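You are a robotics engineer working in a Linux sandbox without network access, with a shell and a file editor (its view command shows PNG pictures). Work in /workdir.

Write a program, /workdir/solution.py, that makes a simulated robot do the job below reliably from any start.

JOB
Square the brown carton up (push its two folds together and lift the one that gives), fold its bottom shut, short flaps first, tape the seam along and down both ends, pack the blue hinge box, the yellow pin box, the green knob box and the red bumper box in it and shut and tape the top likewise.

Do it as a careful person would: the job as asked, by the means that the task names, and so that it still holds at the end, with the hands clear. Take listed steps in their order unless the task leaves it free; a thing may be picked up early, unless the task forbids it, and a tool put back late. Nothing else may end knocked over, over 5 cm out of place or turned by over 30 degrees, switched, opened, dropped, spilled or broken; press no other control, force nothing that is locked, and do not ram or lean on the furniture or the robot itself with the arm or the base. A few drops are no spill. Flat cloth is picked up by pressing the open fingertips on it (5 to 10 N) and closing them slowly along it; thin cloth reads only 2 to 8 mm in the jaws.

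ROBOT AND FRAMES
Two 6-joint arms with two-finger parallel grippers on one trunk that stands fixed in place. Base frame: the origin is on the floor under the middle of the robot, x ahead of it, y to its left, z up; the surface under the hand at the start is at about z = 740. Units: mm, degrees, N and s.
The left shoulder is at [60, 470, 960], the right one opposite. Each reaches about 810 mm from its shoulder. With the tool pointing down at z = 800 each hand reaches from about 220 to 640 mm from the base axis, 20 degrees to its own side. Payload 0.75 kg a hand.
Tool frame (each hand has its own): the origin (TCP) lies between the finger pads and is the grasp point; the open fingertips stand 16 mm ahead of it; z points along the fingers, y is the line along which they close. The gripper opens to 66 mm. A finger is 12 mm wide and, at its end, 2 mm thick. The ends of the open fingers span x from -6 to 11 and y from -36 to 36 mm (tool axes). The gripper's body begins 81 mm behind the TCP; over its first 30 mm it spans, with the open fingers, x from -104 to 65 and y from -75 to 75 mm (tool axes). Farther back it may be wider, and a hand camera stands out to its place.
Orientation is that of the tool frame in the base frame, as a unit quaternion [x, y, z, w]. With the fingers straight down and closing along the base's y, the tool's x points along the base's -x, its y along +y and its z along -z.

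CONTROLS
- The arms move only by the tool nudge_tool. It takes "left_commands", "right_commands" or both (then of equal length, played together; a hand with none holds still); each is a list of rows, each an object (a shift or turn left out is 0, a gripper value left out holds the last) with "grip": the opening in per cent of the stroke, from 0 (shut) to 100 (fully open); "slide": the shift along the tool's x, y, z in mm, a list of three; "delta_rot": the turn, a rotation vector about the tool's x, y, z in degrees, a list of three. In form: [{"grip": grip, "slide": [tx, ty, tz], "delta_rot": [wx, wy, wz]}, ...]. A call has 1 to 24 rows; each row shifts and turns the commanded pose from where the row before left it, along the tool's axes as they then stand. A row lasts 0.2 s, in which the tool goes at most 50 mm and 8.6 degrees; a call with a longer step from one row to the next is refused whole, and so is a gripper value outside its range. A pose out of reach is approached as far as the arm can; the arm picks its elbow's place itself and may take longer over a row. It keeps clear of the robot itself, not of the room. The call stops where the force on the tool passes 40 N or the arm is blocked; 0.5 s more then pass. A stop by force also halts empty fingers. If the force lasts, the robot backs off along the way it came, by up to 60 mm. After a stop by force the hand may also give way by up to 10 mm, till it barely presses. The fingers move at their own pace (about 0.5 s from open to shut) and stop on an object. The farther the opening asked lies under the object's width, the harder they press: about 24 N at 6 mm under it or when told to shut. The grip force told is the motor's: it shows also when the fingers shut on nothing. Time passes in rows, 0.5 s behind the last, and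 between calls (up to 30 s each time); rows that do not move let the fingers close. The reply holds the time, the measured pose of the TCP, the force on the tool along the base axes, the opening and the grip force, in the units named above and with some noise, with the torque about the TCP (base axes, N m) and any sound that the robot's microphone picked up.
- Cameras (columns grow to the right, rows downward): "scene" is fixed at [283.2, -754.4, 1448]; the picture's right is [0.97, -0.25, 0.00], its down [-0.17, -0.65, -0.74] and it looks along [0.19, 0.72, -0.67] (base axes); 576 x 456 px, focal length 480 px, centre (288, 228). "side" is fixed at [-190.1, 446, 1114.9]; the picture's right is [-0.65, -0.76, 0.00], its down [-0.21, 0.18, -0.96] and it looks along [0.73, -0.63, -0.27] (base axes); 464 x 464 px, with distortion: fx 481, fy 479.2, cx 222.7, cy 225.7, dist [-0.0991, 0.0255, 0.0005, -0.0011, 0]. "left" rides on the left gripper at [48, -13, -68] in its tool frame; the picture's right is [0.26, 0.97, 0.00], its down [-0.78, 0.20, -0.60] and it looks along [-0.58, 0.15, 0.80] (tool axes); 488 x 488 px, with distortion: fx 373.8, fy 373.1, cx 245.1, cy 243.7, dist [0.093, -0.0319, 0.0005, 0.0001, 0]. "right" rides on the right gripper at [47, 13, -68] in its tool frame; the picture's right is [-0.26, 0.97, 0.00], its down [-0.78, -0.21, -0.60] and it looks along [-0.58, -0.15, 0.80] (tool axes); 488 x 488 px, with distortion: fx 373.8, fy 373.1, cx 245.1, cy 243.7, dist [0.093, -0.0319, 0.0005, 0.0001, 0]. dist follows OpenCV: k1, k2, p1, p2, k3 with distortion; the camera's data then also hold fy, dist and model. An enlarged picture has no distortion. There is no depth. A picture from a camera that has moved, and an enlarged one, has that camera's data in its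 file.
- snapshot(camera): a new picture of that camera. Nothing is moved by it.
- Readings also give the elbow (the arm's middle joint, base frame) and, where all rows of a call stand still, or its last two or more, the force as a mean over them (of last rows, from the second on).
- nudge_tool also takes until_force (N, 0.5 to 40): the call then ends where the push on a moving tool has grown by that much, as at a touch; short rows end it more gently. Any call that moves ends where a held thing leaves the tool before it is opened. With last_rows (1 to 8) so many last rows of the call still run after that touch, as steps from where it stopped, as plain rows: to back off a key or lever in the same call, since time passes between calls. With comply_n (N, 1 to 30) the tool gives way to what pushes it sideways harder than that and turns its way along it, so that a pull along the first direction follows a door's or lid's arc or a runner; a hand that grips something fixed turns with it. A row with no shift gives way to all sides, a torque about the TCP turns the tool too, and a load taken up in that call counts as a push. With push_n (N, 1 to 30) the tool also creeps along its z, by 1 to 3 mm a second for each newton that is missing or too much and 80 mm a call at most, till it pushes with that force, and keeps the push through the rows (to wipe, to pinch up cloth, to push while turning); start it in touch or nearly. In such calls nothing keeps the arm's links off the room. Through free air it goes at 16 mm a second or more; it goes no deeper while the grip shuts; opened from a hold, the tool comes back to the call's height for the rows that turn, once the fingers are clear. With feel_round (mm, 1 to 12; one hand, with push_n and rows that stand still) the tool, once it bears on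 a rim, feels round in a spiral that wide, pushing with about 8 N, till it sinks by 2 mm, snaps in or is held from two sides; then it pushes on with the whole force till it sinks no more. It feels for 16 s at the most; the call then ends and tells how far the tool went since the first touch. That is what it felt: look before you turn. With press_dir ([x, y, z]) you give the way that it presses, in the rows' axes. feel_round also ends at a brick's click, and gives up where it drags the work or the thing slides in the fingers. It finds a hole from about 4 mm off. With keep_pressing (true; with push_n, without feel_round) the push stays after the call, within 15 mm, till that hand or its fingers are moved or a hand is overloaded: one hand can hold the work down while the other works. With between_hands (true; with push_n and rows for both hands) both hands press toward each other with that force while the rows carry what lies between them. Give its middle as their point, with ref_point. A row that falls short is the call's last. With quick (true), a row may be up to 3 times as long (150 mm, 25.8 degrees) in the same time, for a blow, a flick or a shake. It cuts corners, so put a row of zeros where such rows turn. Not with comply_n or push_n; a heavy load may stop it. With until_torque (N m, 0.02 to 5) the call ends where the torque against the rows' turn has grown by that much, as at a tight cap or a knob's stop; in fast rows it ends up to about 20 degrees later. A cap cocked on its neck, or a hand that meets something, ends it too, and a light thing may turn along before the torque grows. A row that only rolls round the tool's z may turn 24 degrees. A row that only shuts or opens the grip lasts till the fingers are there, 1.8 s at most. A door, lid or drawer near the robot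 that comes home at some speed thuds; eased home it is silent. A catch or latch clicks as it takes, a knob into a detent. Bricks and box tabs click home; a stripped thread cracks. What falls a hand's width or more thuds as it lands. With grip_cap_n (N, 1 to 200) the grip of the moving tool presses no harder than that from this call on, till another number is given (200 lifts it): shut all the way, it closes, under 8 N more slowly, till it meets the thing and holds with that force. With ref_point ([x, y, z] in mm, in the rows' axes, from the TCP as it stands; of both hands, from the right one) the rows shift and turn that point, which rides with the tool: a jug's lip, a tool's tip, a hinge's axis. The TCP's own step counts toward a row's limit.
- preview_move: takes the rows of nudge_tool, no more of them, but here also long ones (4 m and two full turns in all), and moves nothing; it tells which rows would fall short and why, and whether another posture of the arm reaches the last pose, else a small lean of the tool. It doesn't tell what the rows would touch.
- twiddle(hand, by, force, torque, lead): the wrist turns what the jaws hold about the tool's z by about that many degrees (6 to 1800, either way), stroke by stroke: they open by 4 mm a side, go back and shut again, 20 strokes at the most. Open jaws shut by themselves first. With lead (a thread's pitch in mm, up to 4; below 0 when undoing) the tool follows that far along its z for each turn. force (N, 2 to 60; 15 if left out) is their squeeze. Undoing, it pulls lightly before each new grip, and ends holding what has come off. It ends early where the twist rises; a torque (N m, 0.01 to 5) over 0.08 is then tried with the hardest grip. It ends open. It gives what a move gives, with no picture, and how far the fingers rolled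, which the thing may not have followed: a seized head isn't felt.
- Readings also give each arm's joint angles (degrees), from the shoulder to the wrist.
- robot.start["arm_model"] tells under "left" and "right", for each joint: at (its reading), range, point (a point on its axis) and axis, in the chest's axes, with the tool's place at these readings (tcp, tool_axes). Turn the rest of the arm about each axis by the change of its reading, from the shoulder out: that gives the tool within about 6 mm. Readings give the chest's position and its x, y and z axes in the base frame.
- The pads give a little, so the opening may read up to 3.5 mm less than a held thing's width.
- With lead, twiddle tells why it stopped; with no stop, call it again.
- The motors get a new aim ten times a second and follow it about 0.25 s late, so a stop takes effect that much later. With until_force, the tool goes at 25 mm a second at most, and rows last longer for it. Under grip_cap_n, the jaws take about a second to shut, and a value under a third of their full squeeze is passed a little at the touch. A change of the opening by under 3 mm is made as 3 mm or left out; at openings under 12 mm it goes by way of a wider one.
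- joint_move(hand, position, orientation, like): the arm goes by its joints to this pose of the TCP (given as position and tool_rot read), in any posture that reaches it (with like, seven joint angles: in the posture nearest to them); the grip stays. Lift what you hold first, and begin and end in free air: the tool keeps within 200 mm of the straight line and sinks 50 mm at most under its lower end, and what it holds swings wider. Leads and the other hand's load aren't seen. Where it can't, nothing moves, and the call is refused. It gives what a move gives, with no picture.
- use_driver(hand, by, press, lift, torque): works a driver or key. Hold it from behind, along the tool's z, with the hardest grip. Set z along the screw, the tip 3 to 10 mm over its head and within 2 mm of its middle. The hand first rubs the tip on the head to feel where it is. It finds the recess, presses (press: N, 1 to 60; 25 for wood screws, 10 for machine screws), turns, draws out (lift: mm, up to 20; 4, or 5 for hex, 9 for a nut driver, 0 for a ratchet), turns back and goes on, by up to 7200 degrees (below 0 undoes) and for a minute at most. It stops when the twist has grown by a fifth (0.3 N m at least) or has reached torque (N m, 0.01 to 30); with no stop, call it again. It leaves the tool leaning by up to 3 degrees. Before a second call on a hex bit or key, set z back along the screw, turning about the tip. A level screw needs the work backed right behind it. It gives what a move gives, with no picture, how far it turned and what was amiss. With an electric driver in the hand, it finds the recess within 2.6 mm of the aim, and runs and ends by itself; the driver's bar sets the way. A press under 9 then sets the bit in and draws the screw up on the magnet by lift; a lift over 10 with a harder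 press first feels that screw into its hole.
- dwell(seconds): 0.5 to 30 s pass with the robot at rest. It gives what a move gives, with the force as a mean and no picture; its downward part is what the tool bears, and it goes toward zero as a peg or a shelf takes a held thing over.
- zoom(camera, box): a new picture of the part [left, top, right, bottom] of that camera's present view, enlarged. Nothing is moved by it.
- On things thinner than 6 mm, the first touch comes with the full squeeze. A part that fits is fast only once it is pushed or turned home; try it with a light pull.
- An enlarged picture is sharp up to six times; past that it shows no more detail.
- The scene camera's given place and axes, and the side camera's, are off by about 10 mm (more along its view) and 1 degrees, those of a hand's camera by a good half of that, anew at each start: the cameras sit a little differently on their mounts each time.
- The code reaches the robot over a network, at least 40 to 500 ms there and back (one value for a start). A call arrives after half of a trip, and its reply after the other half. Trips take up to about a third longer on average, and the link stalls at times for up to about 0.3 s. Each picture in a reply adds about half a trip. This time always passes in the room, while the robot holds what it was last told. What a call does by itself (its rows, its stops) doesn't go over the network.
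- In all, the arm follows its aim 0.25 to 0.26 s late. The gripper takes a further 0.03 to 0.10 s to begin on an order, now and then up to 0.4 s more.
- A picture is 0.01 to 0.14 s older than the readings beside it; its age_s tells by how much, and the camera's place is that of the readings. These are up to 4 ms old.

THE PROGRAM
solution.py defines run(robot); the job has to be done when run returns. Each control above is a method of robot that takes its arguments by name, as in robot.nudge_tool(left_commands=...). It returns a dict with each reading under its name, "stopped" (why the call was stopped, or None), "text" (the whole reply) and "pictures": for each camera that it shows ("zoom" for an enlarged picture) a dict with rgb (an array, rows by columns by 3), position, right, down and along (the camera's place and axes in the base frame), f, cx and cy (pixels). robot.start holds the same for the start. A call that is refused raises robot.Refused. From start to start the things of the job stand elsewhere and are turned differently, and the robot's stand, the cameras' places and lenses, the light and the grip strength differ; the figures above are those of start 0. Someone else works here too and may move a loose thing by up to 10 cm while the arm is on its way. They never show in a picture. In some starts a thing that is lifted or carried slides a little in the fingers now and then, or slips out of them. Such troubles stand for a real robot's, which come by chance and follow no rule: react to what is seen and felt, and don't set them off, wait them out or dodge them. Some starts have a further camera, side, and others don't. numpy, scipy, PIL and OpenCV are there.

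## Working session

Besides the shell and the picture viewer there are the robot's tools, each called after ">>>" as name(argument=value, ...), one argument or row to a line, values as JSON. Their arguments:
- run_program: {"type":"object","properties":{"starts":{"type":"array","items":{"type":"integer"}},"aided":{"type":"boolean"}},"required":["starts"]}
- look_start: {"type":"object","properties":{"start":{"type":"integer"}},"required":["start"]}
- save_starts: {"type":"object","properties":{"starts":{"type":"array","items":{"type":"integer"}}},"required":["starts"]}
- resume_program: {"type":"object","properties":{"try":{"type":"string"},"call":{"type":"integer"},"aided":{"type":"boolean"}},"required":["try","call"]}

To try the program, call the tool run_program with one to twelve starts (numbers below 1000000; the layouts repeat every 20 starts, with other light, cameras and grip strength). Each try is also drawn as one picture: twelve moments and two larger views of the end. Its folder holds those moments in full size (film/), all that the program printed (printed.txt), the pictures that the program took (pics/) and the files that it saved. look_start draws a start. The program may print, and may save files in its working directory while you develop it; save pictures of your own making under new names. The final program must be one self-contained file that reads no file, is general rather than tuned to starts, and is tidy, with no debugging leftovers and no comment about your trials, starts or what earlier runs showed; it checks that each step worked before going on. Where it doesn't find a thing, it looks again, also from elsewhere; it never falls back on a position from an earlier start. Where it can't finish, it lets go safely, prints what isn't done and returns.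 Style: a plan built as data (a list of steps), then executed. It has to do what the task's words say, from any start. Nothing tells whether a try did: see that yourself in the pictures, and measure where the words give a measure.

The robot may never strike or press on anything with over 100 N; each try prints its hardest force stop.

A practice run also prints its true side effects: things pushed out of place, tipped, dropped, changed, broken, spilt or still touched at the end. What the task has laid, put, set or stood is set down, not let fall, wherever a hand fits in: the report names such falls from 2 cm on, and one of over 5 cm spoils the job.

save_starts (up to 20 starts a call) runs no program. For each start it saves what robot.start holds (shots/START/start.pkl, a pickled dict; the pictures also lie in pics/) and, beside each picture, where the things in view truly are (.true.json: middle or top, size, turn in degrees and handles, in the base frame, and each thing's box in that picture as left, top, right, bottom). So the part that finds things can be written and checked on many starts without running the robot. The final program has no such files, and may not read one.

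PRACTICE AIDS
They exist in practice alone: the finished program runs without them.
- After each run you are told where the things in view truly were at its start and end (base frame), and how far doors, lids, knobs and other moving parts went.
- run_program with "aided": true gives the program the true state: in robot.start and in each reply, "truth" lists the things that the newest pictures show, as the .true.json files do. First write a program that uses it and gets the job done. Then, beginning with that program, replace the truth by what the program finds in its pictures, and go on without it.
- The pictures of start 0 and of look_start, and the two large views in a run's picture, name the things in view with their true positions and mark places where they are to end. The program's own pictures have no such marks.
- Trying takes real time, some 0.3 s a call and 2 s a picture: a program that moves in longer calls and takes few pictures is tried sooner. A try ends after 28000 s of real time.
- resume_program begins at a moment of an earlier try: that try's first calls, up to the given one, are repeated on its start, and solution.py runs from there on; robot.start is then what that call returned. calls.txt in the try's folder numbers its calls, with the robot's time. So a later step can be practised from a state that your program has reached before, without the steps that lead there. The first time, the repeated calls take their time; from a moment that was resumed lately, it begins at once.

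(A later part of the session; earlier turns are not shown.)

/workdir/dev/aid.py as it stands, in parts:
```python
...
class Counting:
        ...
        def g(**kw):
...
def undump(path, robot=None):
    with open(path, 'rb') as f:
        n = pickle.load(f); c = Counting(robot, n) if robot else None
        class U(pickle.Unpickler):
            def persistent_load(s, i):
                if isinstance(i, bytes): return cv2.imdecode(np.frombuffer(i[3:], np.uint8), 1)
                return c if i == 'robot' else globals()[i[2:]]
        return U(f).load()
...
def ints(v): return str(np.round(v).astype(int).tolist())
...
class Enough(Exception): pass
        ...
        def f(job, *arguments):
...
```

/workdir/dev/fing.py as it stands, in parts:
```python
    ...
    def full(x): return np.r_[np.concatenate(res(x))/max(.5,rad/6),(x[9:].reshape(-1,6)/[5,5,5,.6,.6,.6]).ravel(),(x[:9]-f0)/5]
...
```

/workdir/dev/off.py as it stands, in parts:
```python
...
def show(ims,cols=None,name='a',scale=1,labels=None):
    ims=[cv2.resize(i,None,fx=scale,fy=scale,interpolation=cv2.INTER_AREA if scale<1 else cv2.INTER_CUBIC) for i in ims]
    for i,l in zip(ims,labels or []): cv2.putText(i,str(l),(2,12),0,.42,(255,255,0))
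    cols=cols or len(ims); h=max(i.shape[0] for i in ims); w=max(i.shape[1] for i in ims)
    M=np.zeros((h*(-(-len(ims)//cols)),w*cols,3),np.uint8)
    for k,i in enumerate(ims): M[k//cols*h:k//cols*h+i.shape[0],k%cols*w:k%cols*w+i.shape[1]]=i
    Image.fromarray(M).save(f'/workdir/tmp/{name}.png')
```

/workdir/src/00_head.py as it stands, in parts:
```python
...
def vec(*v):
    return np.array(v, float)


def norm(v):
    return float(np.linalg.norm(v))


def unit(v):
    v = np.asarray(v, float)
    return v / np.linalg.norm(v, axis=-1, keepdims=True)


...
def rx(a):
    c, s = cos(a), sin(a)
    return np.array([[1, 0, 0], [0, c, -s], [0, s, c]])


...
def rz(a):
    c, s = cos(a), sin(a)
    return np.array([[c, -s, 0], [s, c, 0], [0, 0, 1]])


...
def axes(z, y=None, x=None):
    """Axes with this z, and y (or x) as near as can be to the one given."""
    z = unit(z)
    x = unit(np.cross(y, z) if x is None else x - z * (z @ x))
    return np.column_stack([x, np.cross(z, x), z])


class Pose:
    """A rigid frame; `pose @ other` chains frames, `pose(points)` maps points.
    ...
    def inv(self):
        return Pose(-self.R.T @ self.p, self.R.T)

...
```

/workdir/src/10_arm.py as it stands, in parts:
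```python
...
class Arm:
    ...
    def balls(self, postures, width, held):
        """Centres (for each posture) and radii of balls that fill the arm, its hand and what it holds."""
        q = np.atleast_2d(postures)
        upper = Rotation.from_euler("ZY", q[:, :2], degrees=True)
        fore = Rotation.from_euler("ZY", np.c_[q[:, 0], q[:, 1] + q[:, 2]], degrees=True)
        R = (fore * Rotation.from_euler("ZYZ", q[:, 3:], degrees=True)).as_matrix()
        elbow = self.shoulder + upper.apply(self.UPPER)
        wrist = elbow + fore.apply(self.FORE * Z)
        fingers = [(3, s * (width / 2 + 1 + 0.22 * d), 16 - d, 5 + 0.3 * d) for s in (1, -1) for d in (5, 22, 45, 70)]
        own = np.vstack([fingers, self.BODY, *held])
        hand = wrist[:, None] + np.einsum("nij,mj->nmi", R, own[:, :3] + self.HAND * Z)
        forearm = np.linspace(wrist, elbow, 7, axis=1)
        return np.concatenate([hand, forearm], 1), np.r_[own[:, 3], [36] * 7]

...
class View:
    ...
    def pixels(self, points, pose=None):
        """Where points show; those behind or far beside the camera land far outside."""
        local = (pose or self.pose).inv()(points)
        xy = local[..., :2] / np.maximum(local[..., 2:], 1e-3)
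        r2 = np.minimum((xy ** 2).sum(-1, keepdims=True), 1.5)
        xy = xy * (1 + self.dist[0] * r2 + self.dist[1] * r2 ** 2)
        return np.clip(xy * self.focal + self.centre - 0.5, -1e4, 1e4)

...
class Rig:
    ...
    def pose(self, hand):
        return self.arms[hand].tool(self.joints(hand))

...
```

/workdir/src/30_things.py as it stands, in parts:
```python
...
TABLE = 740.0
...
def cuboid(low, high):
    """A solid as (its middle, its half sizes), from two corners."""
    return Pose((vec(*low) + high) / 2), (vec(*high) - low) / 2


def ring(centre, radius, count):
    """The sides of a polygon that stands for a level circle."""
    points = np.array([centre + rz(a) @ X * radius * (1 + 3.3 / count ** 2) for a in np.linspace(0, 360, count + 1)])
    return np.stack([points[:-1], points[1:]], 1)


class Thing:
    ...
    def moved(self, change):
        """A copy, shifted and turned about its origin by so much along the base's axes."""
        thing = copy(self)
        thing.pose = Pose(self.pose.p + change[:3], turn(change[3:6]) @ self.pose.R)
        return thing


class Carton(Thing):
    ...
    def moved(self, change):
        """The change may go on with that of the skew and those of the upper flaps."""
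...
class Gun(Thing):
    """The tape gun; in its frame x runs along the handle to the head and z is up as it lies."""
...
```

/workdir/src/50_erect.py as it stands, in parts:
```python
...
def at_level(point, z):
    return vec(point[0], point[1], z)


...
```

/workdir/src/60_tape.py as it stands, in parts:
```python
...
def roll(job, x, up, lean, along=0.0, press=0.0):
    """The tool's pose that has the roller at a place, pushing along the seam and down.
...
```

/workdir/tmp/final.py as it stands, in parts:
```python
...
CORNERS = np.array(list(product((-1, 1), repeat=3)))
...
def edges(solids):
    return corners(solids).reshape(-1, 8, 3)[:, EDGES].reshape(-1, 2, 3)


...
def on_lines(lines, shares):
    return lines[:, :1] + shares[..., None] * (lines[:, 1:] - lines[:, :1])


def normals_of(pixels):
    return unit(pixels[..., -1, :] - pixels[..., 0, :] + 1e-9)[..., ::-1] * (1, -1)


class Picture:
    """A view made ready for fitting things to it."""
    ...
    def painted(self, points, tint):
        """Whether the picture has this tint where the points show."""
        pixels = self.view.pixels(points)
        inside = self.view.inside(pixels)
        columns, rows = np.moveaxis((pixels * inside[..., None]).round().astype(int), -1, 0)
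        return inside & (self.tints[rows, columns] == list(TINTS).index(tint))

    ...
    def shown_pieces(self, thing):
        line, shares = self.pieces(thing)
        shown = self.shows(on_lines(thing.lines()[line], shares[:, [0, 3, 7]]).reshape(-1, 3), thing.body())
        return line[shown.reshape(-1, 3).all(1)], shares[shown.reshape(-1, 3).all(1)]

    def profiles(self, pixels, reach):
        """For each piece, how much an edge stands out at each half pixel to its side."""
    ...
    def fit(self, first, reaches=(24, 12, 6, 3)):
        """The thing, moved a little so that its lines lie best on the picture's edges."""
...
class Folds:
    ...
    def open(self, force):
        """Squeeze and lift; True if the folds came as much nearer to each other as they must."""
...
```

View /workdir/tmp/a.png

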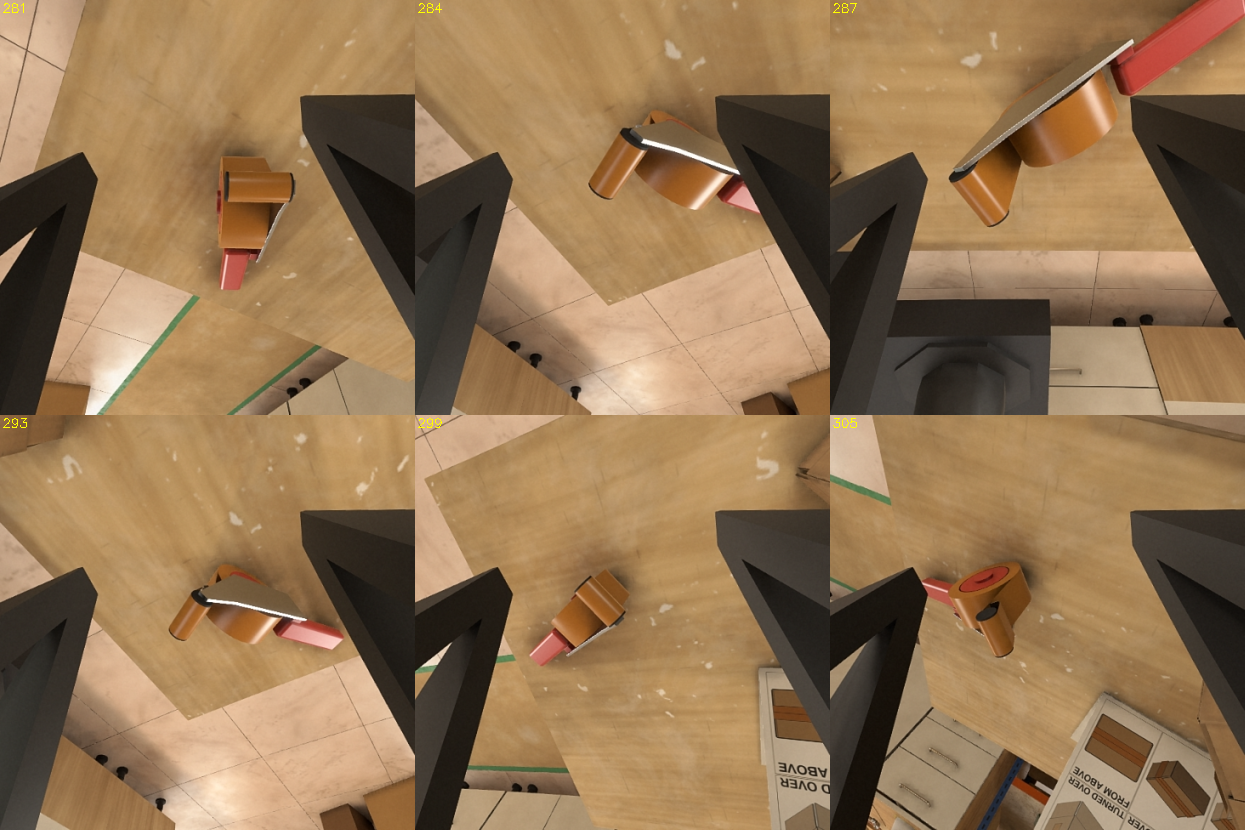

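```bash
cd /workdir && grep -l "left the tool\|slipped" runs/*/printed.txt runs/*/notes.txt 2>/dev/null | while read f; do echo "$f: $(grep -m2 'left the tool\|slipped' $f | cut -c1-150 | tr '\n' '|')"; done; ls -d runs/09* runs/10* | wc -l; sed -n 1,60p src/50_erect.py
```

```text
runs/080_start5/printed.txt: FAILED 13 put the tape gun back at #275: the tape gun has slipped|
runs/081_start5/printed.txt: FAILED 10 tape the bottom's first end at #240: the tape gun has slipped|
runs/089_start3/printed.txt:    #364 STOPPED: stopped in row 3 (left hand): the held thing left the tool; the commanded pose is now the measured one|Could not fetch the blue hinge box: stopped in row 3 (left hand): the held thing left the tool; the commanded pose is now the measured one.|
runs/092_start9/printed.txt:    #434 STOPPED: stopped in row 5 (right hand): the held thing left the tool; the commanded pose is now the measured one|Could not pack the yellow pin box: stopped in row 5 (right hand): the held thing left the tool; the commanded pose is now the measured one.|
runs/093_start11/printed.txt:    #455 STOPPED: stopped in row 4 (right hand): the held thing left the tool; the commanded pose is now the measured one|Could not pack the blue hinge box: stopped in row 4 (right hand): the held thing left the tool; the commanded pose is now the measured one.|
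runs/093_start16/printed.txt:    #375 STOPPED: stopped in row 7 (right hand): the held thing left the tool; the commanded pose is now the measured one|Could not pack the blue hinge box: stopped in row 7 (right hand): the held thing left the tool; the commanded pose is now the measured one.|
runs/093_start5/printed.txt: Could not stand it on its bottom: the carton has slipped from the hands.|
runs/093_start7/printed.txt:    #508 STOPPED: stopped in row 4 (right hand): the held thing left the tool; the commanded pose is now the measured one|Could not pack the green knob box: stopped in row 4 (right hand): the held thing left the tool; the commanded pose is now the measured one.|
runs/096_start122/printed.txt: Could not take the tape gun: stopped in row 14 (right hand): the held thing left the tool; the commanded pose is now the measured one.|Could not take the tape gun: stopped in row 8 (right hand): the held thing left the tool; the commanded pose is now the measured one.|
runs/096_start164/printed.txt: Could not pack the blue hinge box: stopped in row 6 (right hand): the held thing left the tool; the commanded pose is now the measured one.|
runs/096_start227/printed.txt: Could not pack the green knob box: stopped in row 3 (left hand): the held thing left the tool; the commanded pose is now the measured one.|
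runs/098_start122/printed.txt: [343.2, -148.6, 945.2] [-0.1, 1.0, 2.6] stopped in row 14 (right hand): the held thing left the tool; the commanded pose is now the measured one|
runs/101_start0/printed.txt:    #224 STOPPED: stopped in row 6 (right hand): the held thing left the tool; the commanded pose is now the measured one|Could not take the tape gun: stopped in row 6 (right hand): the held thing left the tool; the commanded pose is now the measured one.|
runs/102_start0/printed.txt:    #652 STOPPED: stopped in row 3 (right hand): the held thing left the tool; the commanded pose is now the measured one|Could not take the tape gun: stopped in row 3 (right hand): the held thing left the tool; the commanded pose is now the measured one.|
runs/103_start416/printed.txt: Could not stand it on its bottom: the carton has slipped from the hands.|
runs/103_start458/printed.txt: Could not take the tape gun: stopped in row 9 (right hand): the held thing left the tool; the commanded pose is now the measured one.|
runs/103_start479/printed.txt: Could not pack the blue hinge box: stopped in row 7 (right hand): the held thing left the tool; the commanded pose is now the measured one.|
runs/106_start374/printed.txt: stopped in row 23 (right hand): the held thing left the tool; the commanded pose is now the measured one 0.0 [ 435.5 -573.7  996.6] {'name': 'red tape|
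runs/080_start5/notes.txt: FAILED 13 put the tape gun back at #275: the tape gun has slipped|
runs/081_start5/notes.txt: FAILED 10 tape the bottom's first end at #240: the tape gun has slipped|
runs/089_start3/notes.txt:    #364 STOPPED: stopped in row 3 (left hand): the held thing left the tool; the commanded pose is now the measured one|FAILED 19 fetch the blue hinge box at #365: stopped in row 3 (left hand): the held thing left the tool; the commanded pose is now the measured one|
runs/092_start9/notes.txt:    #434 STOPPED: stopped in row 5 (right hand): the held thing left the tool; the commanded pose is now the measured one|FAILED 20 pack the yellow pin box at #435: stopped in row 5 (right hand): the held thing left the tool; the commanded pose is now the measured one|
runs/093_start11/notes.txt:    #455 STOPPED: stopped in row 4 (right hand): the held thing left the tool; the commanded pose is now the measured one|FAILED 19 pack the blue hinge box at #456: stopped in row 4 (right hand): the held thing left the tool; the commanded pose is now the measured one|
runs/093_start16/notes.txt:    #375 STOPPED: stopped in row 7 (right hand): the held thing left the tool; the commanded pose is now the measured one|FAILED 19 pack the blue hinge box at #376: stopped in row 7 (right hand): the held thing left the tool; the commanded pose is now the measured one|
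runs/093_start5/notes.txt: FAILED 17 stand it on its bottom at #407: the carton has slipped from the hands|
runs/093_start7/notes.txt:    #508 STOPPED: stopped in row 4 (right hand): the held thing left the tool; the commanded pose is now the measured one|FAILED 21 pack the green knob box at #509: stopped in row 4 (right hand): the held thing left the tool; the commanded pose is now the measured one|
runs/101_start0/notes.txt:    #224 STOPPED: stopped in row 6 (right hand): the held thing left the tool; the commanded pose is now the measured one|FAILED 9 take the tape gun at #224: stopped in row 6 (right hand): the held thing left the tool; the commanded pose is now the measured one|
runs/102_start0/notes.txt:    #652 STOPPED: stopped in row 3 (right hand): the held thing left the tool; the commanded pose is now the measured one|FAILED 30 take the tape gun at #652: stopped in row 3 (right hand): the held thing left the tool; the commanded pose is now the measured one|
66


# ---------------------------------------------------------------- squaring and moving the carton

def fingertip(point, along, camera, finger=0, width=66.0):
    """The tool's pose with the end of its fingers (finger 1 or -1: of that one alone) at a point."""
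    R = axes(along, x=camera)
    return Pose(point - R @ vec(3, finger * (width / 2 + 1), 16), R)


def down(heading, pitch):
    return unit(heading) * cos(pitch) - Z * sin(pitch)


def at_level(point, z):
    return vec(point[0], point[1], z)


def slide_flat(job, goal):
    """Press both hands' fingertips on the flat carton and slide it; from far off the right hand does it alone."""
    rig, start = job.rig, job.carton.pose
    path = [start.toward(goal, share) for share in np.linspace(0, 1, 5)]

    def ease(tip):
        way = [pose @ tip for pose in (start + 50 * Z, *path, goal + 50 * Z)]
        return min(15, *[rig.ease("left", poses, but=("carton", "table")) for poses in (way, way[1:], way[-2::-1])])

    lefts = [fingertip(vec(x, x / 28 - 7.8, 40), cos(pitch) * ry(-heading) @ -X + sin(pitch) * Y, -Y)
             for x, pitch, heading in product((130, 100, 160), (60, 50, 70), (25, 10, 40))]
    tips = {"left": max(lefts, key=ease), "right": fingertip(vec(-110, -6.5, 0), Y, Z)}
    if ease(tips["left"]) < 3:
        tips = {"right": fingertip(-6.5 * Y, Y, Z)}
    ways = {hand: [pose @ tip for pose in path] for hand, tip in tips.items()}
    pulls = {hand: (way[-1].p - way[0].p) * 2 / max(10, norm(way[-1].p - way[0].p)) for hand, way in ways.items()}
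    for hand, way in ways.items():
        rig.grip(hand, 0)
        rig.travel(hand, way[0] + 50 * Z, *way, way[-1] + 50 * Z)
    rig.move_both({h: [way[0] + 10 * Z] for h, way in ways.items()})
    rig.move_both({h: [way[0], way[0].pushing(-6 * Z)] for h, way in ways.items()}, step=5)
    rig.move_both({h: [pose.pushing(pulls[h] - 6 * Z) for pose in way] for h, way in ways.items()}, step=12, swing=3)
    note(job, "slid")
    rig.move_both({h: [way[-1], way[-1] + 50 * Z] for h, way in ways.items()}, step=15)
    job.carton.pose = goal
    rig.park("left")


def bring_flat(job, goal):
    """Bring the flat carton to where both hands reach its folds."""
    for _ in range(6):
        shift, twist = see(job, job.carton).gap(goal)
        if shift < 10 and twist < 3.5:
            return
        slide_flat(job, goal)
    raise Failed("the flat carton does not slide into place")


class Folds:
    """The two hands at the flat carton's folds, as the angle between its walls opens from 2 degrees."""

    def __init__(self, job):
```

```bash
cd /workdir && cp -r src old/src16 && cat > tmp/g1.py <<'E'
class LooseGun(Thing):
    """The tape gun in any attitude, as it may lie after a fall."""
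    name, tint, breadth, plain = Gun.name, "red", 24.5, 0.11
    HANDLE = cuboid((-151, -25.5, -14), (-22.5, -4.5, 13))
    PLATE = np.c_[[(-36, -39), (102, -50), (145, -58), (151, -49), (72, 17), (-36, 17)], np.full(6, -28)]
    LINES = np.vstack([edges([HANDLE]), np.stack([PLATE, np.roll(PLATE, 1, 0)], 1),
                       *[ring(Gun.HUB - below * Z, radius, count) for below in (1, 48) for radius, count in ((37, 10), (53.7, 14))],
                       ring(Gun.ROLLER + 23 * Z, 12, 4), [Gun.ROLLER + 12 * rz(a) @ X + np.outer((-24, 20), Z) for a in ()] or np.zeros((0, 2, 3))])
    BODY = [HANDLE, cuboid((-34, -38, -29), (72, 15, -27.5)), cuboid((72, -46, -29), (108, -15, -27.5)),
            *[(Pose(Gun.HUB - 24.5 * Z, rz(a)), vec(49, 20, 22.5)) for a in (0, 45, 90, 135)]]

    def __init__(self, pose):
        super().__init__(pose, *Gun(pose).parts)

    def body(self):
        return [(self.pose @ middle, half) for middle, half in self.BODY]

    def lines(self):
        return self.pose(self.LINES)

    def spots(self):
        return self.pose([(x, -15, 0) for x in range(-140, -39, 20)])

    def spread(self):
        return vec(6, 6, 6, 3, 3, 3)

    def rest(self):
        pass


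def red_bars(pictures, around):
    """Frames along the bars of a handle's length that most of the pictures show in red."""
    def red(points):
        return np.mean([picture.painted(points, "red") for picture in pictures], 0)

    grid = np.mgrid[-300:301:7, -300:301:7, 10:330:7].reshape(3, -1).T + at_level(around, TABLE)
    votes, random = red(grid), np.random.default_rng(0)
    grid = grid[(votes >= max(1.9 / len(pictures), 0.6 * votes.max()))]
    if len(grid) < 10:
        return []
    middles, others = grid[random.integers(len(grid), size=(2, 6000))]
    ways = unit(others - middles + 0.1)
    along = np.linspace(-58, 58, 12)[:, None]
    def scores(middles, ways):
        return red(middles[:, None] + along * ways[:, None] + CORNERS[[0, 3, 5, 6] * 3] * 5).mean(1)
    bars = []
    for i in np.argsort(-scores(middles, ways))[:400]:
        if len(bars) < 4 and all(norm(middles[i] - m) > 25 or abs(ways[i] @ w) < 0.94 for m, w in bars):
            bars.append((middles[i], ways[i]))
    out = []
    for middle, way in bars:
        for size in (8, 5, 3, 2):
            ms, ws = middle + size * random.normal(size=(300, 3)), unit(way + size / 60 * random.normal(size=(300, 3)))
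            s = scores(ms, ws); best = np.argsort(-s)[:20]
            middle, way = ms[best].mean(0), unit(ws[best].mean(0))
        out.append((middle, way, s[best].mean()))
    return out


def fit_loose(pictures, around):
    def quality(gun, reach=3):
        return np.mean([picture.quality(gun, reach) for picture in pictures])

    starts = [LooseGun(Pose(middle, axes(np.cross(way, vec(.1, .2, 1)), x=sign * way) @ rx(roll)) @ Pose((87, 15, 0)))
              for middle, way, _ in red_bars(pictures, around) for sign in (1, -1) for roll in range(0, 360, 20)]
    fits = sorted(starts, key=lambda gun: -quality(gun, 14))[:6]
    for reaches in ((16, 10), (8, 5), (3,)):
        for picture in pictures:
            fits = [picture.fit(gun, reaches) for gun in fits]
    return sorted([(quality(g), g) for g in fits], key=lambda p: -p[0])
E
cat > tmp/t3.py <<'E'
exec(open('/workdir/dev/off.py').read()); exec(open('/workdir/tmp/g1.py').read())
def draw(p,g):
    im=p.view.rgb.copy(); line,sh=p.shown_pieces(g)
    for px in p.view.pixels(on_lines(g.lines()[line],sh)): cv2.line(im,tuple(np.round(px[0]*8).astype(int)),tuple(np.round(px[-1]*8).astype(int)),(0,255,255),1,cv2.LINE_AA,3)
    return im
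def tell(g): return f"{ints(g.pose.p)} u{ints(100*g.pose.R[:,0])} w{ints(100*g.pose.R[:,2])}"
if __name__=='__main__':
    ims=[]
    for files,around in (([f'108_start374/see_{n}_tape.pk' for n in (281,284,287,293,299,305)],vec(413,-577,0)),(sorted(f[14:] for f in glob.glob('/workdir/runs/106_start374/see_*fallen.pk')),vec(413,-577,0))):
        P=[Picture(undump('/workdir/runs/'+f)['view']) for f in files]
        for sel in ([0,1,2],[3,4,5],[0,3,5],[1,2,4],[0,1,2,3,4,5]):
            t=time.time(); pics=[P[i] for i in sel]
            r=fit_loose(pics,around); print(sel,[round(b[2],2) for b in red_bars(pics,around)],[round(q,2) for q,_ in r],tell(r[0][1]),f'{time.time()-t:.1f}s')
        print([round(p.quality(r[0][1]),2) for p in P])
        ims+=[draw(p,r[0][1]) for p in P[:6]]
    show(ims,4,scale=.7)
E
python3 tmp/t3.py
```

```text
[0, 1, 2] [np.float64(0.84), np.float64(0.79), np.float64(0.78), np.float64(0.84)] [np.float64(0.05), np.float64(0.04), np.float64(0.04), np.float64(0.03), np.float64(0.03), np.float64(0.01)] [576, -772, 738] u[41, -80, -43] w[91, 40, 11] 1.9s
[3, 4, 5] [np.float64(0.91), np.float64(0.88), np.float64(0.89), np.float64(0.85)] [np.float64(0.04), np.float64(0.04), np.float32(0.04), np.float32(0.03), np.float64(0.03), np.float64(0.01)] [587, -777, 716] u[42, -76, -51] w[87, 50, -3] 1.7s
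[0, 3, 5] [np.float64(0.91), np.float64(0.87), np.float64(0.87), np.float64(0.85)] [np.float32(0.05), np.float64(0.05), np.float64(0.04), np.float32(0.04), np.float64(0.03), np.float64(0.0)] [606, -772, 724] u[65, -68, -33] w[76, 63, 19] 1.7s
[1, 2, 4] [np.float64(0.83), np.float64(0.85), np.float64(0.78), np.float64(0.83)] [np.float64(0.06), np.float64(0.05), np.float64(0.05), np.float64(0.03), np.float64(0.0), np.float64(-0.01)] [520, -693, 717] u[4, -19, -98] w[86, 51, -7] 1.8s
[0, 1, 2, 3, 4, 5] [np.float64(0.79), np.float64(0.8), np.float64(0.78), np.float64(0.79)] [np.float64(0.02), np.float64(0.02), np.float64(0.02), np.float64(0.02), np.float64(0.02), np.float64(0.02)] [582, -752, 697] u[40, -62, -68] w[91, 37, 20] 3.4s
[np.float32(0.04), 0.0, np.float32(-0.02), np.float32(-0.01), np.float32(0.08), np.float32(0.04)]
[0, 1, 2] [np.float64(1.0), np.float64(0.97), np.float64(1.0), np.float64(0.95)] [np.float32(0.05), np.float32(0.05), np.float32(0.04), np.float32(0.04), np.float32(0.03), np.float32(0.03)] [432, -770, 736] u[55, -70, -45] w[-1, 54, -84] 2.3s
[3, 4, 5] [np.float64(1.0), np.float64(0.97), np.float64(0.89), np.float64(1.0)] [np.float32(0.17), np.float32(0.17), np.float32(0.17), np.float32(0.17), np.float32(0.1), np.float32(0.07)] [356, -619, 765] u[-53, 85, 6] w[2, 8, -100] 2.6s
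[0, 3, 5] [np.float64(0.97), np.float64(0.97), np.float64(0.94), np.float64(0.97)] [np.float32(0.1), np.float32(0.1), np.float32(0.1), np.float32(0.09), np.float32(0.08), np.float32(0.04)] [356, -620, 766] u[-53, 85, 6] w[3, 9, -100] 2.5s
[1, 2, 4] [np.float64(0.98), np.float64(1.0), np.float64(0.96), np.float64(0.94)] [np.float64(0.11), np.float32(0.09), np.float32(0.07), np.float32(0.05), np.float64(0.05), np.float64(0.01)] [354, -621, 791] u[-59, 80, -9] w[76, 51, -41] 2.5s
[0, 1, 2, 3, 4, 5] [np.float64(0.97), np.float64(0.96), np.float64(0.98), np.float64(0.94)] [np.float32(0.08), np.float32(0.07), np.float32(0.06), np.float32(0.06), np.float32(0.02), np.float64(-0.0)] [434, -792, 756] u[52, -85, -9] w[0, 11, -99] 4.9s
[np.float32(-0.05), np.float32(0.03), np.float32(0.09), np.float32(0.14), np.float32(0.11), np.float32(0.16), np.float32(-0.03), np.float32(-0.05)]
```

```bash
cd /workdir && cat > tmp/t4.py <<'E'
__name__='x'; exec(open('/workdir/tmp/t3.py').read())
P=[Picture(undump(f'/workdir/runs/108_start374/see_{n}_tape.pk')['view']) for n in (281,284,287,293,299,305)]
bars=red_bars(P,vec(413,-577,0)); print([(ints(m),ints(100*w)) for m,w,_ in bars])
m,way,_=bars[0]; way=way*np.sign(way[2])
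g=LooseGun(Pose(m,axes(np.cross(way,Z),x=way))@Pose((87,15,0)))
if g.pose.R[2,1]>0: g=LooseGun(Pose(m,axes(-np.cross(way,Z),x=way))@Pose((87,15,0)))
print(tell(g),[round(float(p.quality(g,14)),2) for p in P])
ims=[]
for p in P:
    im=draw(p,g); im[p.tints==2]=(255,0,255); ims.append(im)
show(ims,3,scale=.85)
E
python3 tmp/t4.py
```

```text
[('[535, -704, 780]', '[-48, 62, 62]'), ('[518, -676, 798]', '[15, -65, -75]'), ('[539, -711, 765]', '[-44, 66, 61]'), ('[518, -673, 801]', '[10, -66, -75]')]
[487, -643, 822] u[-48, 62, 62] w[-79, -61, 0] [-0.01, 0.0, 0.03, -0.04, -0.03, 0.03]
```

View /workdir/tmp/a.png

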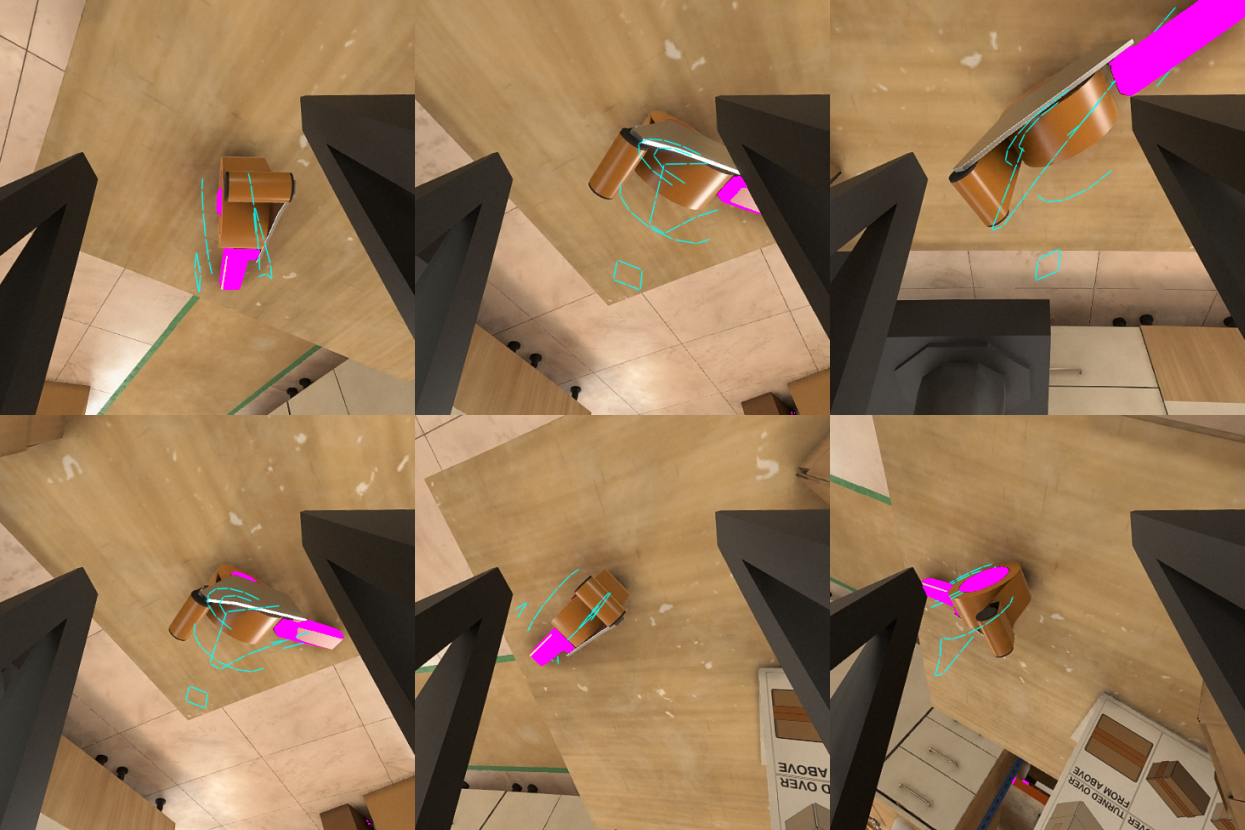

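```bash
cd /workdir && ls -d runs/*/ | while read d; do f=$(ls $d/see_*_tape.pk 2>/dev/null | tail -1); [ -n "$f" ] && echo $f; done | tail -40 | tr '\n' ' '; cat > tmp/t5.py <<'E'
exec(open('/workdir/dev/off.py').read())
ims=[];L=[]
fs={}
for d in sorted(glob.glob('/workdir/runs/09[3-4]_*')+glob.glob('/workdir/runs/104_*')):
    f=sorted(glob.glob(d+'/see_*_tape.pk'))
    if f: fs[d.split('start')[1]]=f[-1]
for k,f in list(fs.items())[:24]:
    d=undump(f); p=Picture(d['view']); g=d['thing']
    rg,gb=p.colours[...,1]/2,p.colours[...,2]
    im=p.view.rgb.copy(); m=im.copy(); m[rg>0.36]=(0,255,255); m[rg-gb>0.17]=(255,0,255)
    ims+= [im,m]; L+=[k,'']
print(len(fs)); show(ims,8,scale=.33,labels=L)
E
python3 tmp/t5.py
```

```text
runs/089_start6//see_052_tape.pk runs/089_start7//see_052_tape.pk runs/092_start15//see_758_tape.pk runs/092_start16//see_052_tape.pk runs/092_start4//see_759_tape.pk runs/092_start7//see_326_tape.pk runs/092_start8//see_720_tape.pk runs/092_start9//see_845_tape.pk runs/093_start1//see_750_tape.pk runs/093_start10//see_738_tape.pk runs/093_start11//see_370_tape.pk runs/093_start12//see_725_tape.pk runs/093_start16//see_745_tape.pk runs/093_start3//see_732_tape.pk runs/093_start5//see_822_tape.pk runs/093_start6//see_743_tape.pk runs/093_start7//see_762_tape.pk runs/093_start9//see_734_tape.pk runs/094_start0//see_717_tape.pk runs/094_start11//see_777_tape.pk runs/094_start13//see_750_tape.pk runs/094_start14//see_742_tape.pk runs/094_start17//see_758_tape.pk runs/094_start18//see_810_tape.pk runs/094_start19//see_737_tape.pk runs/094_start2//see_733_tape.pk runs/099_start122//see_316_tape.pk runs/099_start227//see_353_tape.pk runs/101_start0//see_368_tape.pk runs/102_start0//see_800_tape.pk runs/104_start374//see_735_tape.pk runs/104_start416//see_839_tape.pk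 runs/104_start521//see_735_tape.pk runs/104_start542//see_743_tape.pk runs/104_start563//see_744_tape.pk runs/104_start584//see_725_tape.pk runs/104_start605//see_749_tape.pk runs/104_start626//see_726_tape.pk runs/107_start374//see_373_tape.pk runs/108_start374//see_410_tape.pk 25
```

View /workdir/tmp/a.png

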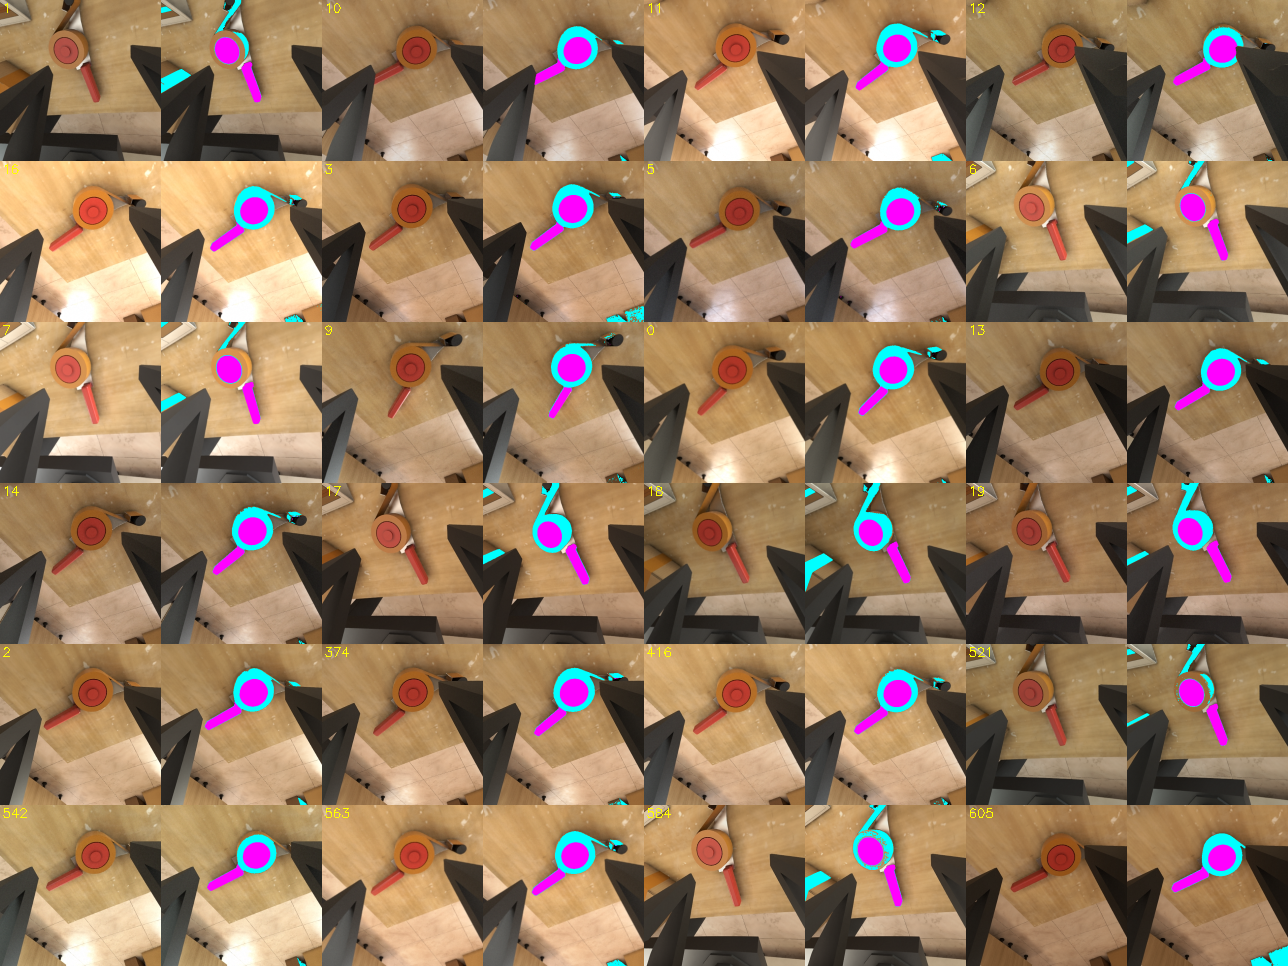

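```bash
cd /workdir && cat > tmp/g1.py <<'E'
def _fit(self, first, reaches=(24, 12, 6, 3), others=()):
    spread = first.spread()
    state, random = np.zeros(len(spread)), np.random.default_rng(0)
    for reach in reaches:
        found = [picture.evidence(first, state, reach) for picture in (self, *others)]
        if not any(found):
            break
        slopes, gain = map(np.vstack, zip(*[(s.T, g) for s, g in filter(None, found)]))
        slopes, mean = slopes.T, np.zeros(len(spread))
        cover = np.linalg.inv(np.eye(len(spread)) + 4 * len(spread) * slopes @ slopes.T / len(gain) / reach ** 2)
        for _ in range(9):
            tries = random.multivariate_normal(mean, cover, 900)
            at = np.clip(np.round(2 * tries @ slopes) + gain.shape[1] // 2, 0, gain.shape[1] - 1).astype(int)
            scores = gain[np.arange(len(gain)), at].sum(1) - 0.12 * ((tries + state / spread) ** 2).sum(1)
            best = tries[np.argsort(-scores)[:60]]
            mean, cover = best.mean(0), 0.2 * cover + np.cov(best.T)
        state = state + mean * spread
    return first.moved(state)
def _evidence(self, first, state, reach):
    line, shares = self.shown_pieces(first.moved(state))
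    if len(line) < 6:
        return None
    pixels, *others = [self.view.pixels(on_lines(first.moved(state + step).lines()[line], shares))
                       for step in [0, *np.diag(first.spread() / 50)]]
    return 50 * ((others - pixels).mean(2) * normals_of(pixels)).sum(-1), self.profiles(pixels, reach)
Picture.fit, Picture.evidence = _fit, _evidence


class LooseGun(Thing):
    """The tape gun in any attitude, as it may lie after a fall."""
    name, tint, breadth, plain = Gun.name, "red", 24.5, 0.11
    HANDLE = cuboid((-151, -25.5, -14), (-22.5, -4.5, 13))
    PLATE = np.c_[[(-36, -39), (102, -50), (145, -58), (151, -49), (72, 17), (-36, 17)], np.full(6, -28)]
    LINES = np.vstack([edges([HANDLE]), np.stack([PLATE, np.roll(PLATE, 1, 0)], 1),
                       *[ring(Gun.HUB - below * Z, radius, count) for below in (1, 48) for radius, count in ((37, 10), (53.7, 14))],
                       ring(Gun.ROLLER + 23 * Z, 12, 4)])
    BODY = [HANDLE, cuboid((-34, -38, -29), (72, 15, -27.5)), cuboid((72, -46, -29), (108, -15, -27.5)),
            *[(Pose(Gun.HUB - 24.5 * Z, rz(a)), vec(49, 20, 22.5)) for a in (0, 45, 90, 135)]]
    RED = np.array(list(product((-146, -116, -86, -56), (-22, -8), (-9, 9))))
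    WARM = np.vstack([*[ring(Gun.HUB - below * Z, 47, 8)[:, 0] for below in (6, 42)],
                      *[np.linspace((90, -2, z), (141, -48, z), 4) for z in (12, -16)]])

    def __init__(self, pose):
        super().__init__(pose, *Gun(pose).parts)

    def body(self):
        return [(self.pose @ middle, half) for middle, half in self.BODY]

    def lines(self):
        return self.pose(self.LINES)

    def spots(self):
        return self.pose([(x, -15, 0) for x in range(-140, -39, 20)])

    def spread(self):
        return vec(6, 6, 6, 3, 3, 3)

    def rest(self):
        pass


def hues(picture, points):
    """From 0 to 1, how red the picture is at these points, and how much it is either red or tape-coloured."""
    _, rg, gb = np.moveaxis(picture.colours, -1, 0) * vec(1, 0.5, 1)[:, None, None]
    if not hasattr(picture, 'h'):
        red = np.clip((rg - gb - 0.08) / 0.15, 0, 1)
        picture.h = cv2.GaussianBlur(np.float32(np.dstack([red, np.maximum(red, np.clip((rg - np.median(rg) - 0.05) / 0.12, 0, 1))])), (0, 0), 2)
    pixels = picture.view.pixels(points)
    inside = picture.view.inside(pixels)
    columns, rows = np.moveaxis((pixels * inside[..., None]).round().astype(int), -1, 0)
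    return picture.h[rows, columns] * inside[..., None]


def guesses(pictures, around):
    def hue(points):
        return np.mean([hues(picture, points) for picture in pictures], 0)

    grid = np.mgrid[-300:301:8, -300:301:8, 10:330:8].reshape(3, -1).T + at_level(around, TABLE)
    votes, random = hue(grid)[:, 0] ** 6 + 1e-12, np.random.default_rng(0)
    spots = random.choice(grid, 6000, p=votes / votes.sum())
    turns, middle = Rotation.random(6000, 0).as_matrix(), vec(-90, -15, 0)
    for size in np.geomspace(14, 2, 12):
        red, warm = [spots[:, None] + np.einsum("nij,mj->nmi", turns, points - middle) for points in (LooseGun.RED, LooseGun.WARM)]
        scores = hue(red).mean((1, 2)) + hue(warm)[..., 1].mean(1) - (np.minimum(red[..., 2].min(1), warm[..., 2].min(1)) < TABLE - 8)
        kept = []
        for i in np.argsort(-scores)[:600]:
            pass
        order = np.argsort(-scores)
        ends = np.concatenate([red[:, 0], warm[:, 0], warm[:, 12], warm[:, -1]], 1)[order[:1000]]
        keep = order[:1000][~(np.triu(cdist(ends, ends) < 4 * size + 10, 1)).any(0)][:40]
        best = [(scores[i], LooseGun(Pose(spots[i], turns[i]) @ Pose(-middle))) for i in keep]
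        keep = np.repeat(keep, 60); noise = size * random.normal(size=(len(keep), 6)) * (np.arange(len(keep)) % 60 > 0)[:, None]
        spots, turns = spots[keep] + 0.7 * noise[:, :3], turns[keep] @ Rotation.from_rotvec(noise[:, 3:] * (2, 0.7, 0.7), degrees=True).as_matrix()
    return best


def fit_loose(pictures, around):
    def quality(gun, reach=3):
        return np.mean([picture.quality(gun, reach) for picture in pictures])

    G = guesses(pictures, around)
    fits = [pictures[0].fit(gun, (20, 12, 6, 3), pictures[1:]) for _, gun in G[:10]]
    return sorted([(quality(g), g, i, G[i][0]) for i, g in enumerate(fits)], key=lambda p: -p[0])
E
cat > tmp/t3.py <<'E'
exec(open('/workdir/dev/off.py').read()); exec(open('/workdir/tmp/g1.py').read())
def draw(p,g):
    im=p.view.rgb.copy(); line,sh=p.shown_pieces(g)
    for px in p.view.pixels(on_lines(g.lines()[line],sh)): cv2.line(im,tuple(np.round(px[0]*8).astype(int)),tuple(np.round(px[-1]*8).astype(int)),(0,255,255),1,cv2.LINE_AA,3)
    return im
def tell(g): return f"{ints(g.pose.p)} u{ints(100*g.pose.R[:,0])} w{ints(100*g.pose.R[:,2])}"
if __name__=='__main__':
    ims=[]
    for files,around in (([f'108_start374/see_{n}_tape.pk' for n in (281,284,287,293,299,305)],vec(413,-577,0)),(sorted(f[14:] for f in glob.glob('/workdir/runs/106_start374/see_*fallen.pk')),vec(413,-577,0))):
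        P=[Picture(undump('/workdir/runs/'+f)['view']) for f in files]
        for sel in ([0,1,2],[3,4,5],[0,3,5],[1,2,4],[0,1,2,3,4,5]):
            t=time.time(); pics=[P[i] for i in sel]
            r=fit_loose(pics,around); print(sel,' '.join(f'{q:.2f}/{i}/{s:.2f}' for q,_,i,s in r[:5]),tell(r[0][1]),f'{time.time()-t:.1f}s')
        print([round(float(p.quality(r[0][1])),2) for p in P])
        ims+=[draw(p,r[0][1]) for p in P[:6]]
    show(ims,4,scale=.7)
E
python3 tmp/t3.py
```

```text
[0, 1, 2] 0.11/7/1.42 0.11/6/1.42 0.11/8/1.42 0.11/3/1.44 0.09/1/1.49 [495, -639, 793] u[-45, 81, 36] w[-87, -49, 0] 1.6s
[3, 4, 5] 0.17/1/1.66 0.17/0/1.68 0.17/2/1.65 0.12/4/1.57 0.06/5/1.57 [493, -637, 792] u[-46, 82, 34] w[-87, -49, 1] 1.4s
[0, 3, 5] 0.17/1/1.69 0.17/3/1.64 0.17/4/1.62 0.06/6/1.60 0.06/9/1.59 [493, -638, 792] u[-46, 82, 34] w[-87, -49, 1] 1.4s
[1, 2, 4] 0.11/4/1.45 0.11/0/1.51 0.10/9/1.41 0.10/1/1.51 0.08/5/1.45 [495, -639, 794] u[-44, 81, 38] w[-88, -48, 1] 1.5s
[0, 1, 2, 3, 4, 5] 0.14/1/1.56 0.14/3/1.50 0.14/7/1.45 0.14/0/1.56 0.14/2/1.55 [494, -638, 792] u[-46, 82, 34] w[-87, -49, 1] 2.8s
[0.18, 0.0, 0.15, 0.16, 0.18, 0.16]
[0, 1, 2] 0.15/0/1.27 0.14/4/1.18 0.14/3/1.18 0.13/6/1.16 0.12/1/1.27 [362, -615, 760] u[-54, 84, 8] w[-12, 2, -99] 1.5s
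[3, 4, 5] 0.22/0/1.47 0.22/6/1.23 0.19/1/1.29 0.10/8/1.22 0.07/2/1.28 [359, -618, 769] u[-53, 84, 4] w[5, 8, -100] 1.6s
[0, 3, 5] 0.15/4/1.27 0.14/0/1.41 0.14/5/1.26 0.08/3/1.28 0.08/9/1.24 [360, -616, 766] u[-54, 84, 8] w[4, 12, -99] 1.5s
[1, 2, 4] 0.16/2/1.17 0.16/1/1.26 0.16/0/1.26 0.16/3/1.15 0.16/4/1.15 [361, -615, 764] u[-55, 83, 11] w[-16, 3, -99] 1.5s
[0, 1, 2, 3, 4, 5] 0.14/0/1.33 0.13/1/1.26 0.12/4/1.16 0.12/2/1.24 0.07/3/1.17 [359, -618, 768] u[-54, 84, 4] w[5, 7, -100] 2.9s
[-0.02, 0.09, 0.15, 0.2, 0.21, 0.22, 0.0, -0.07]
```

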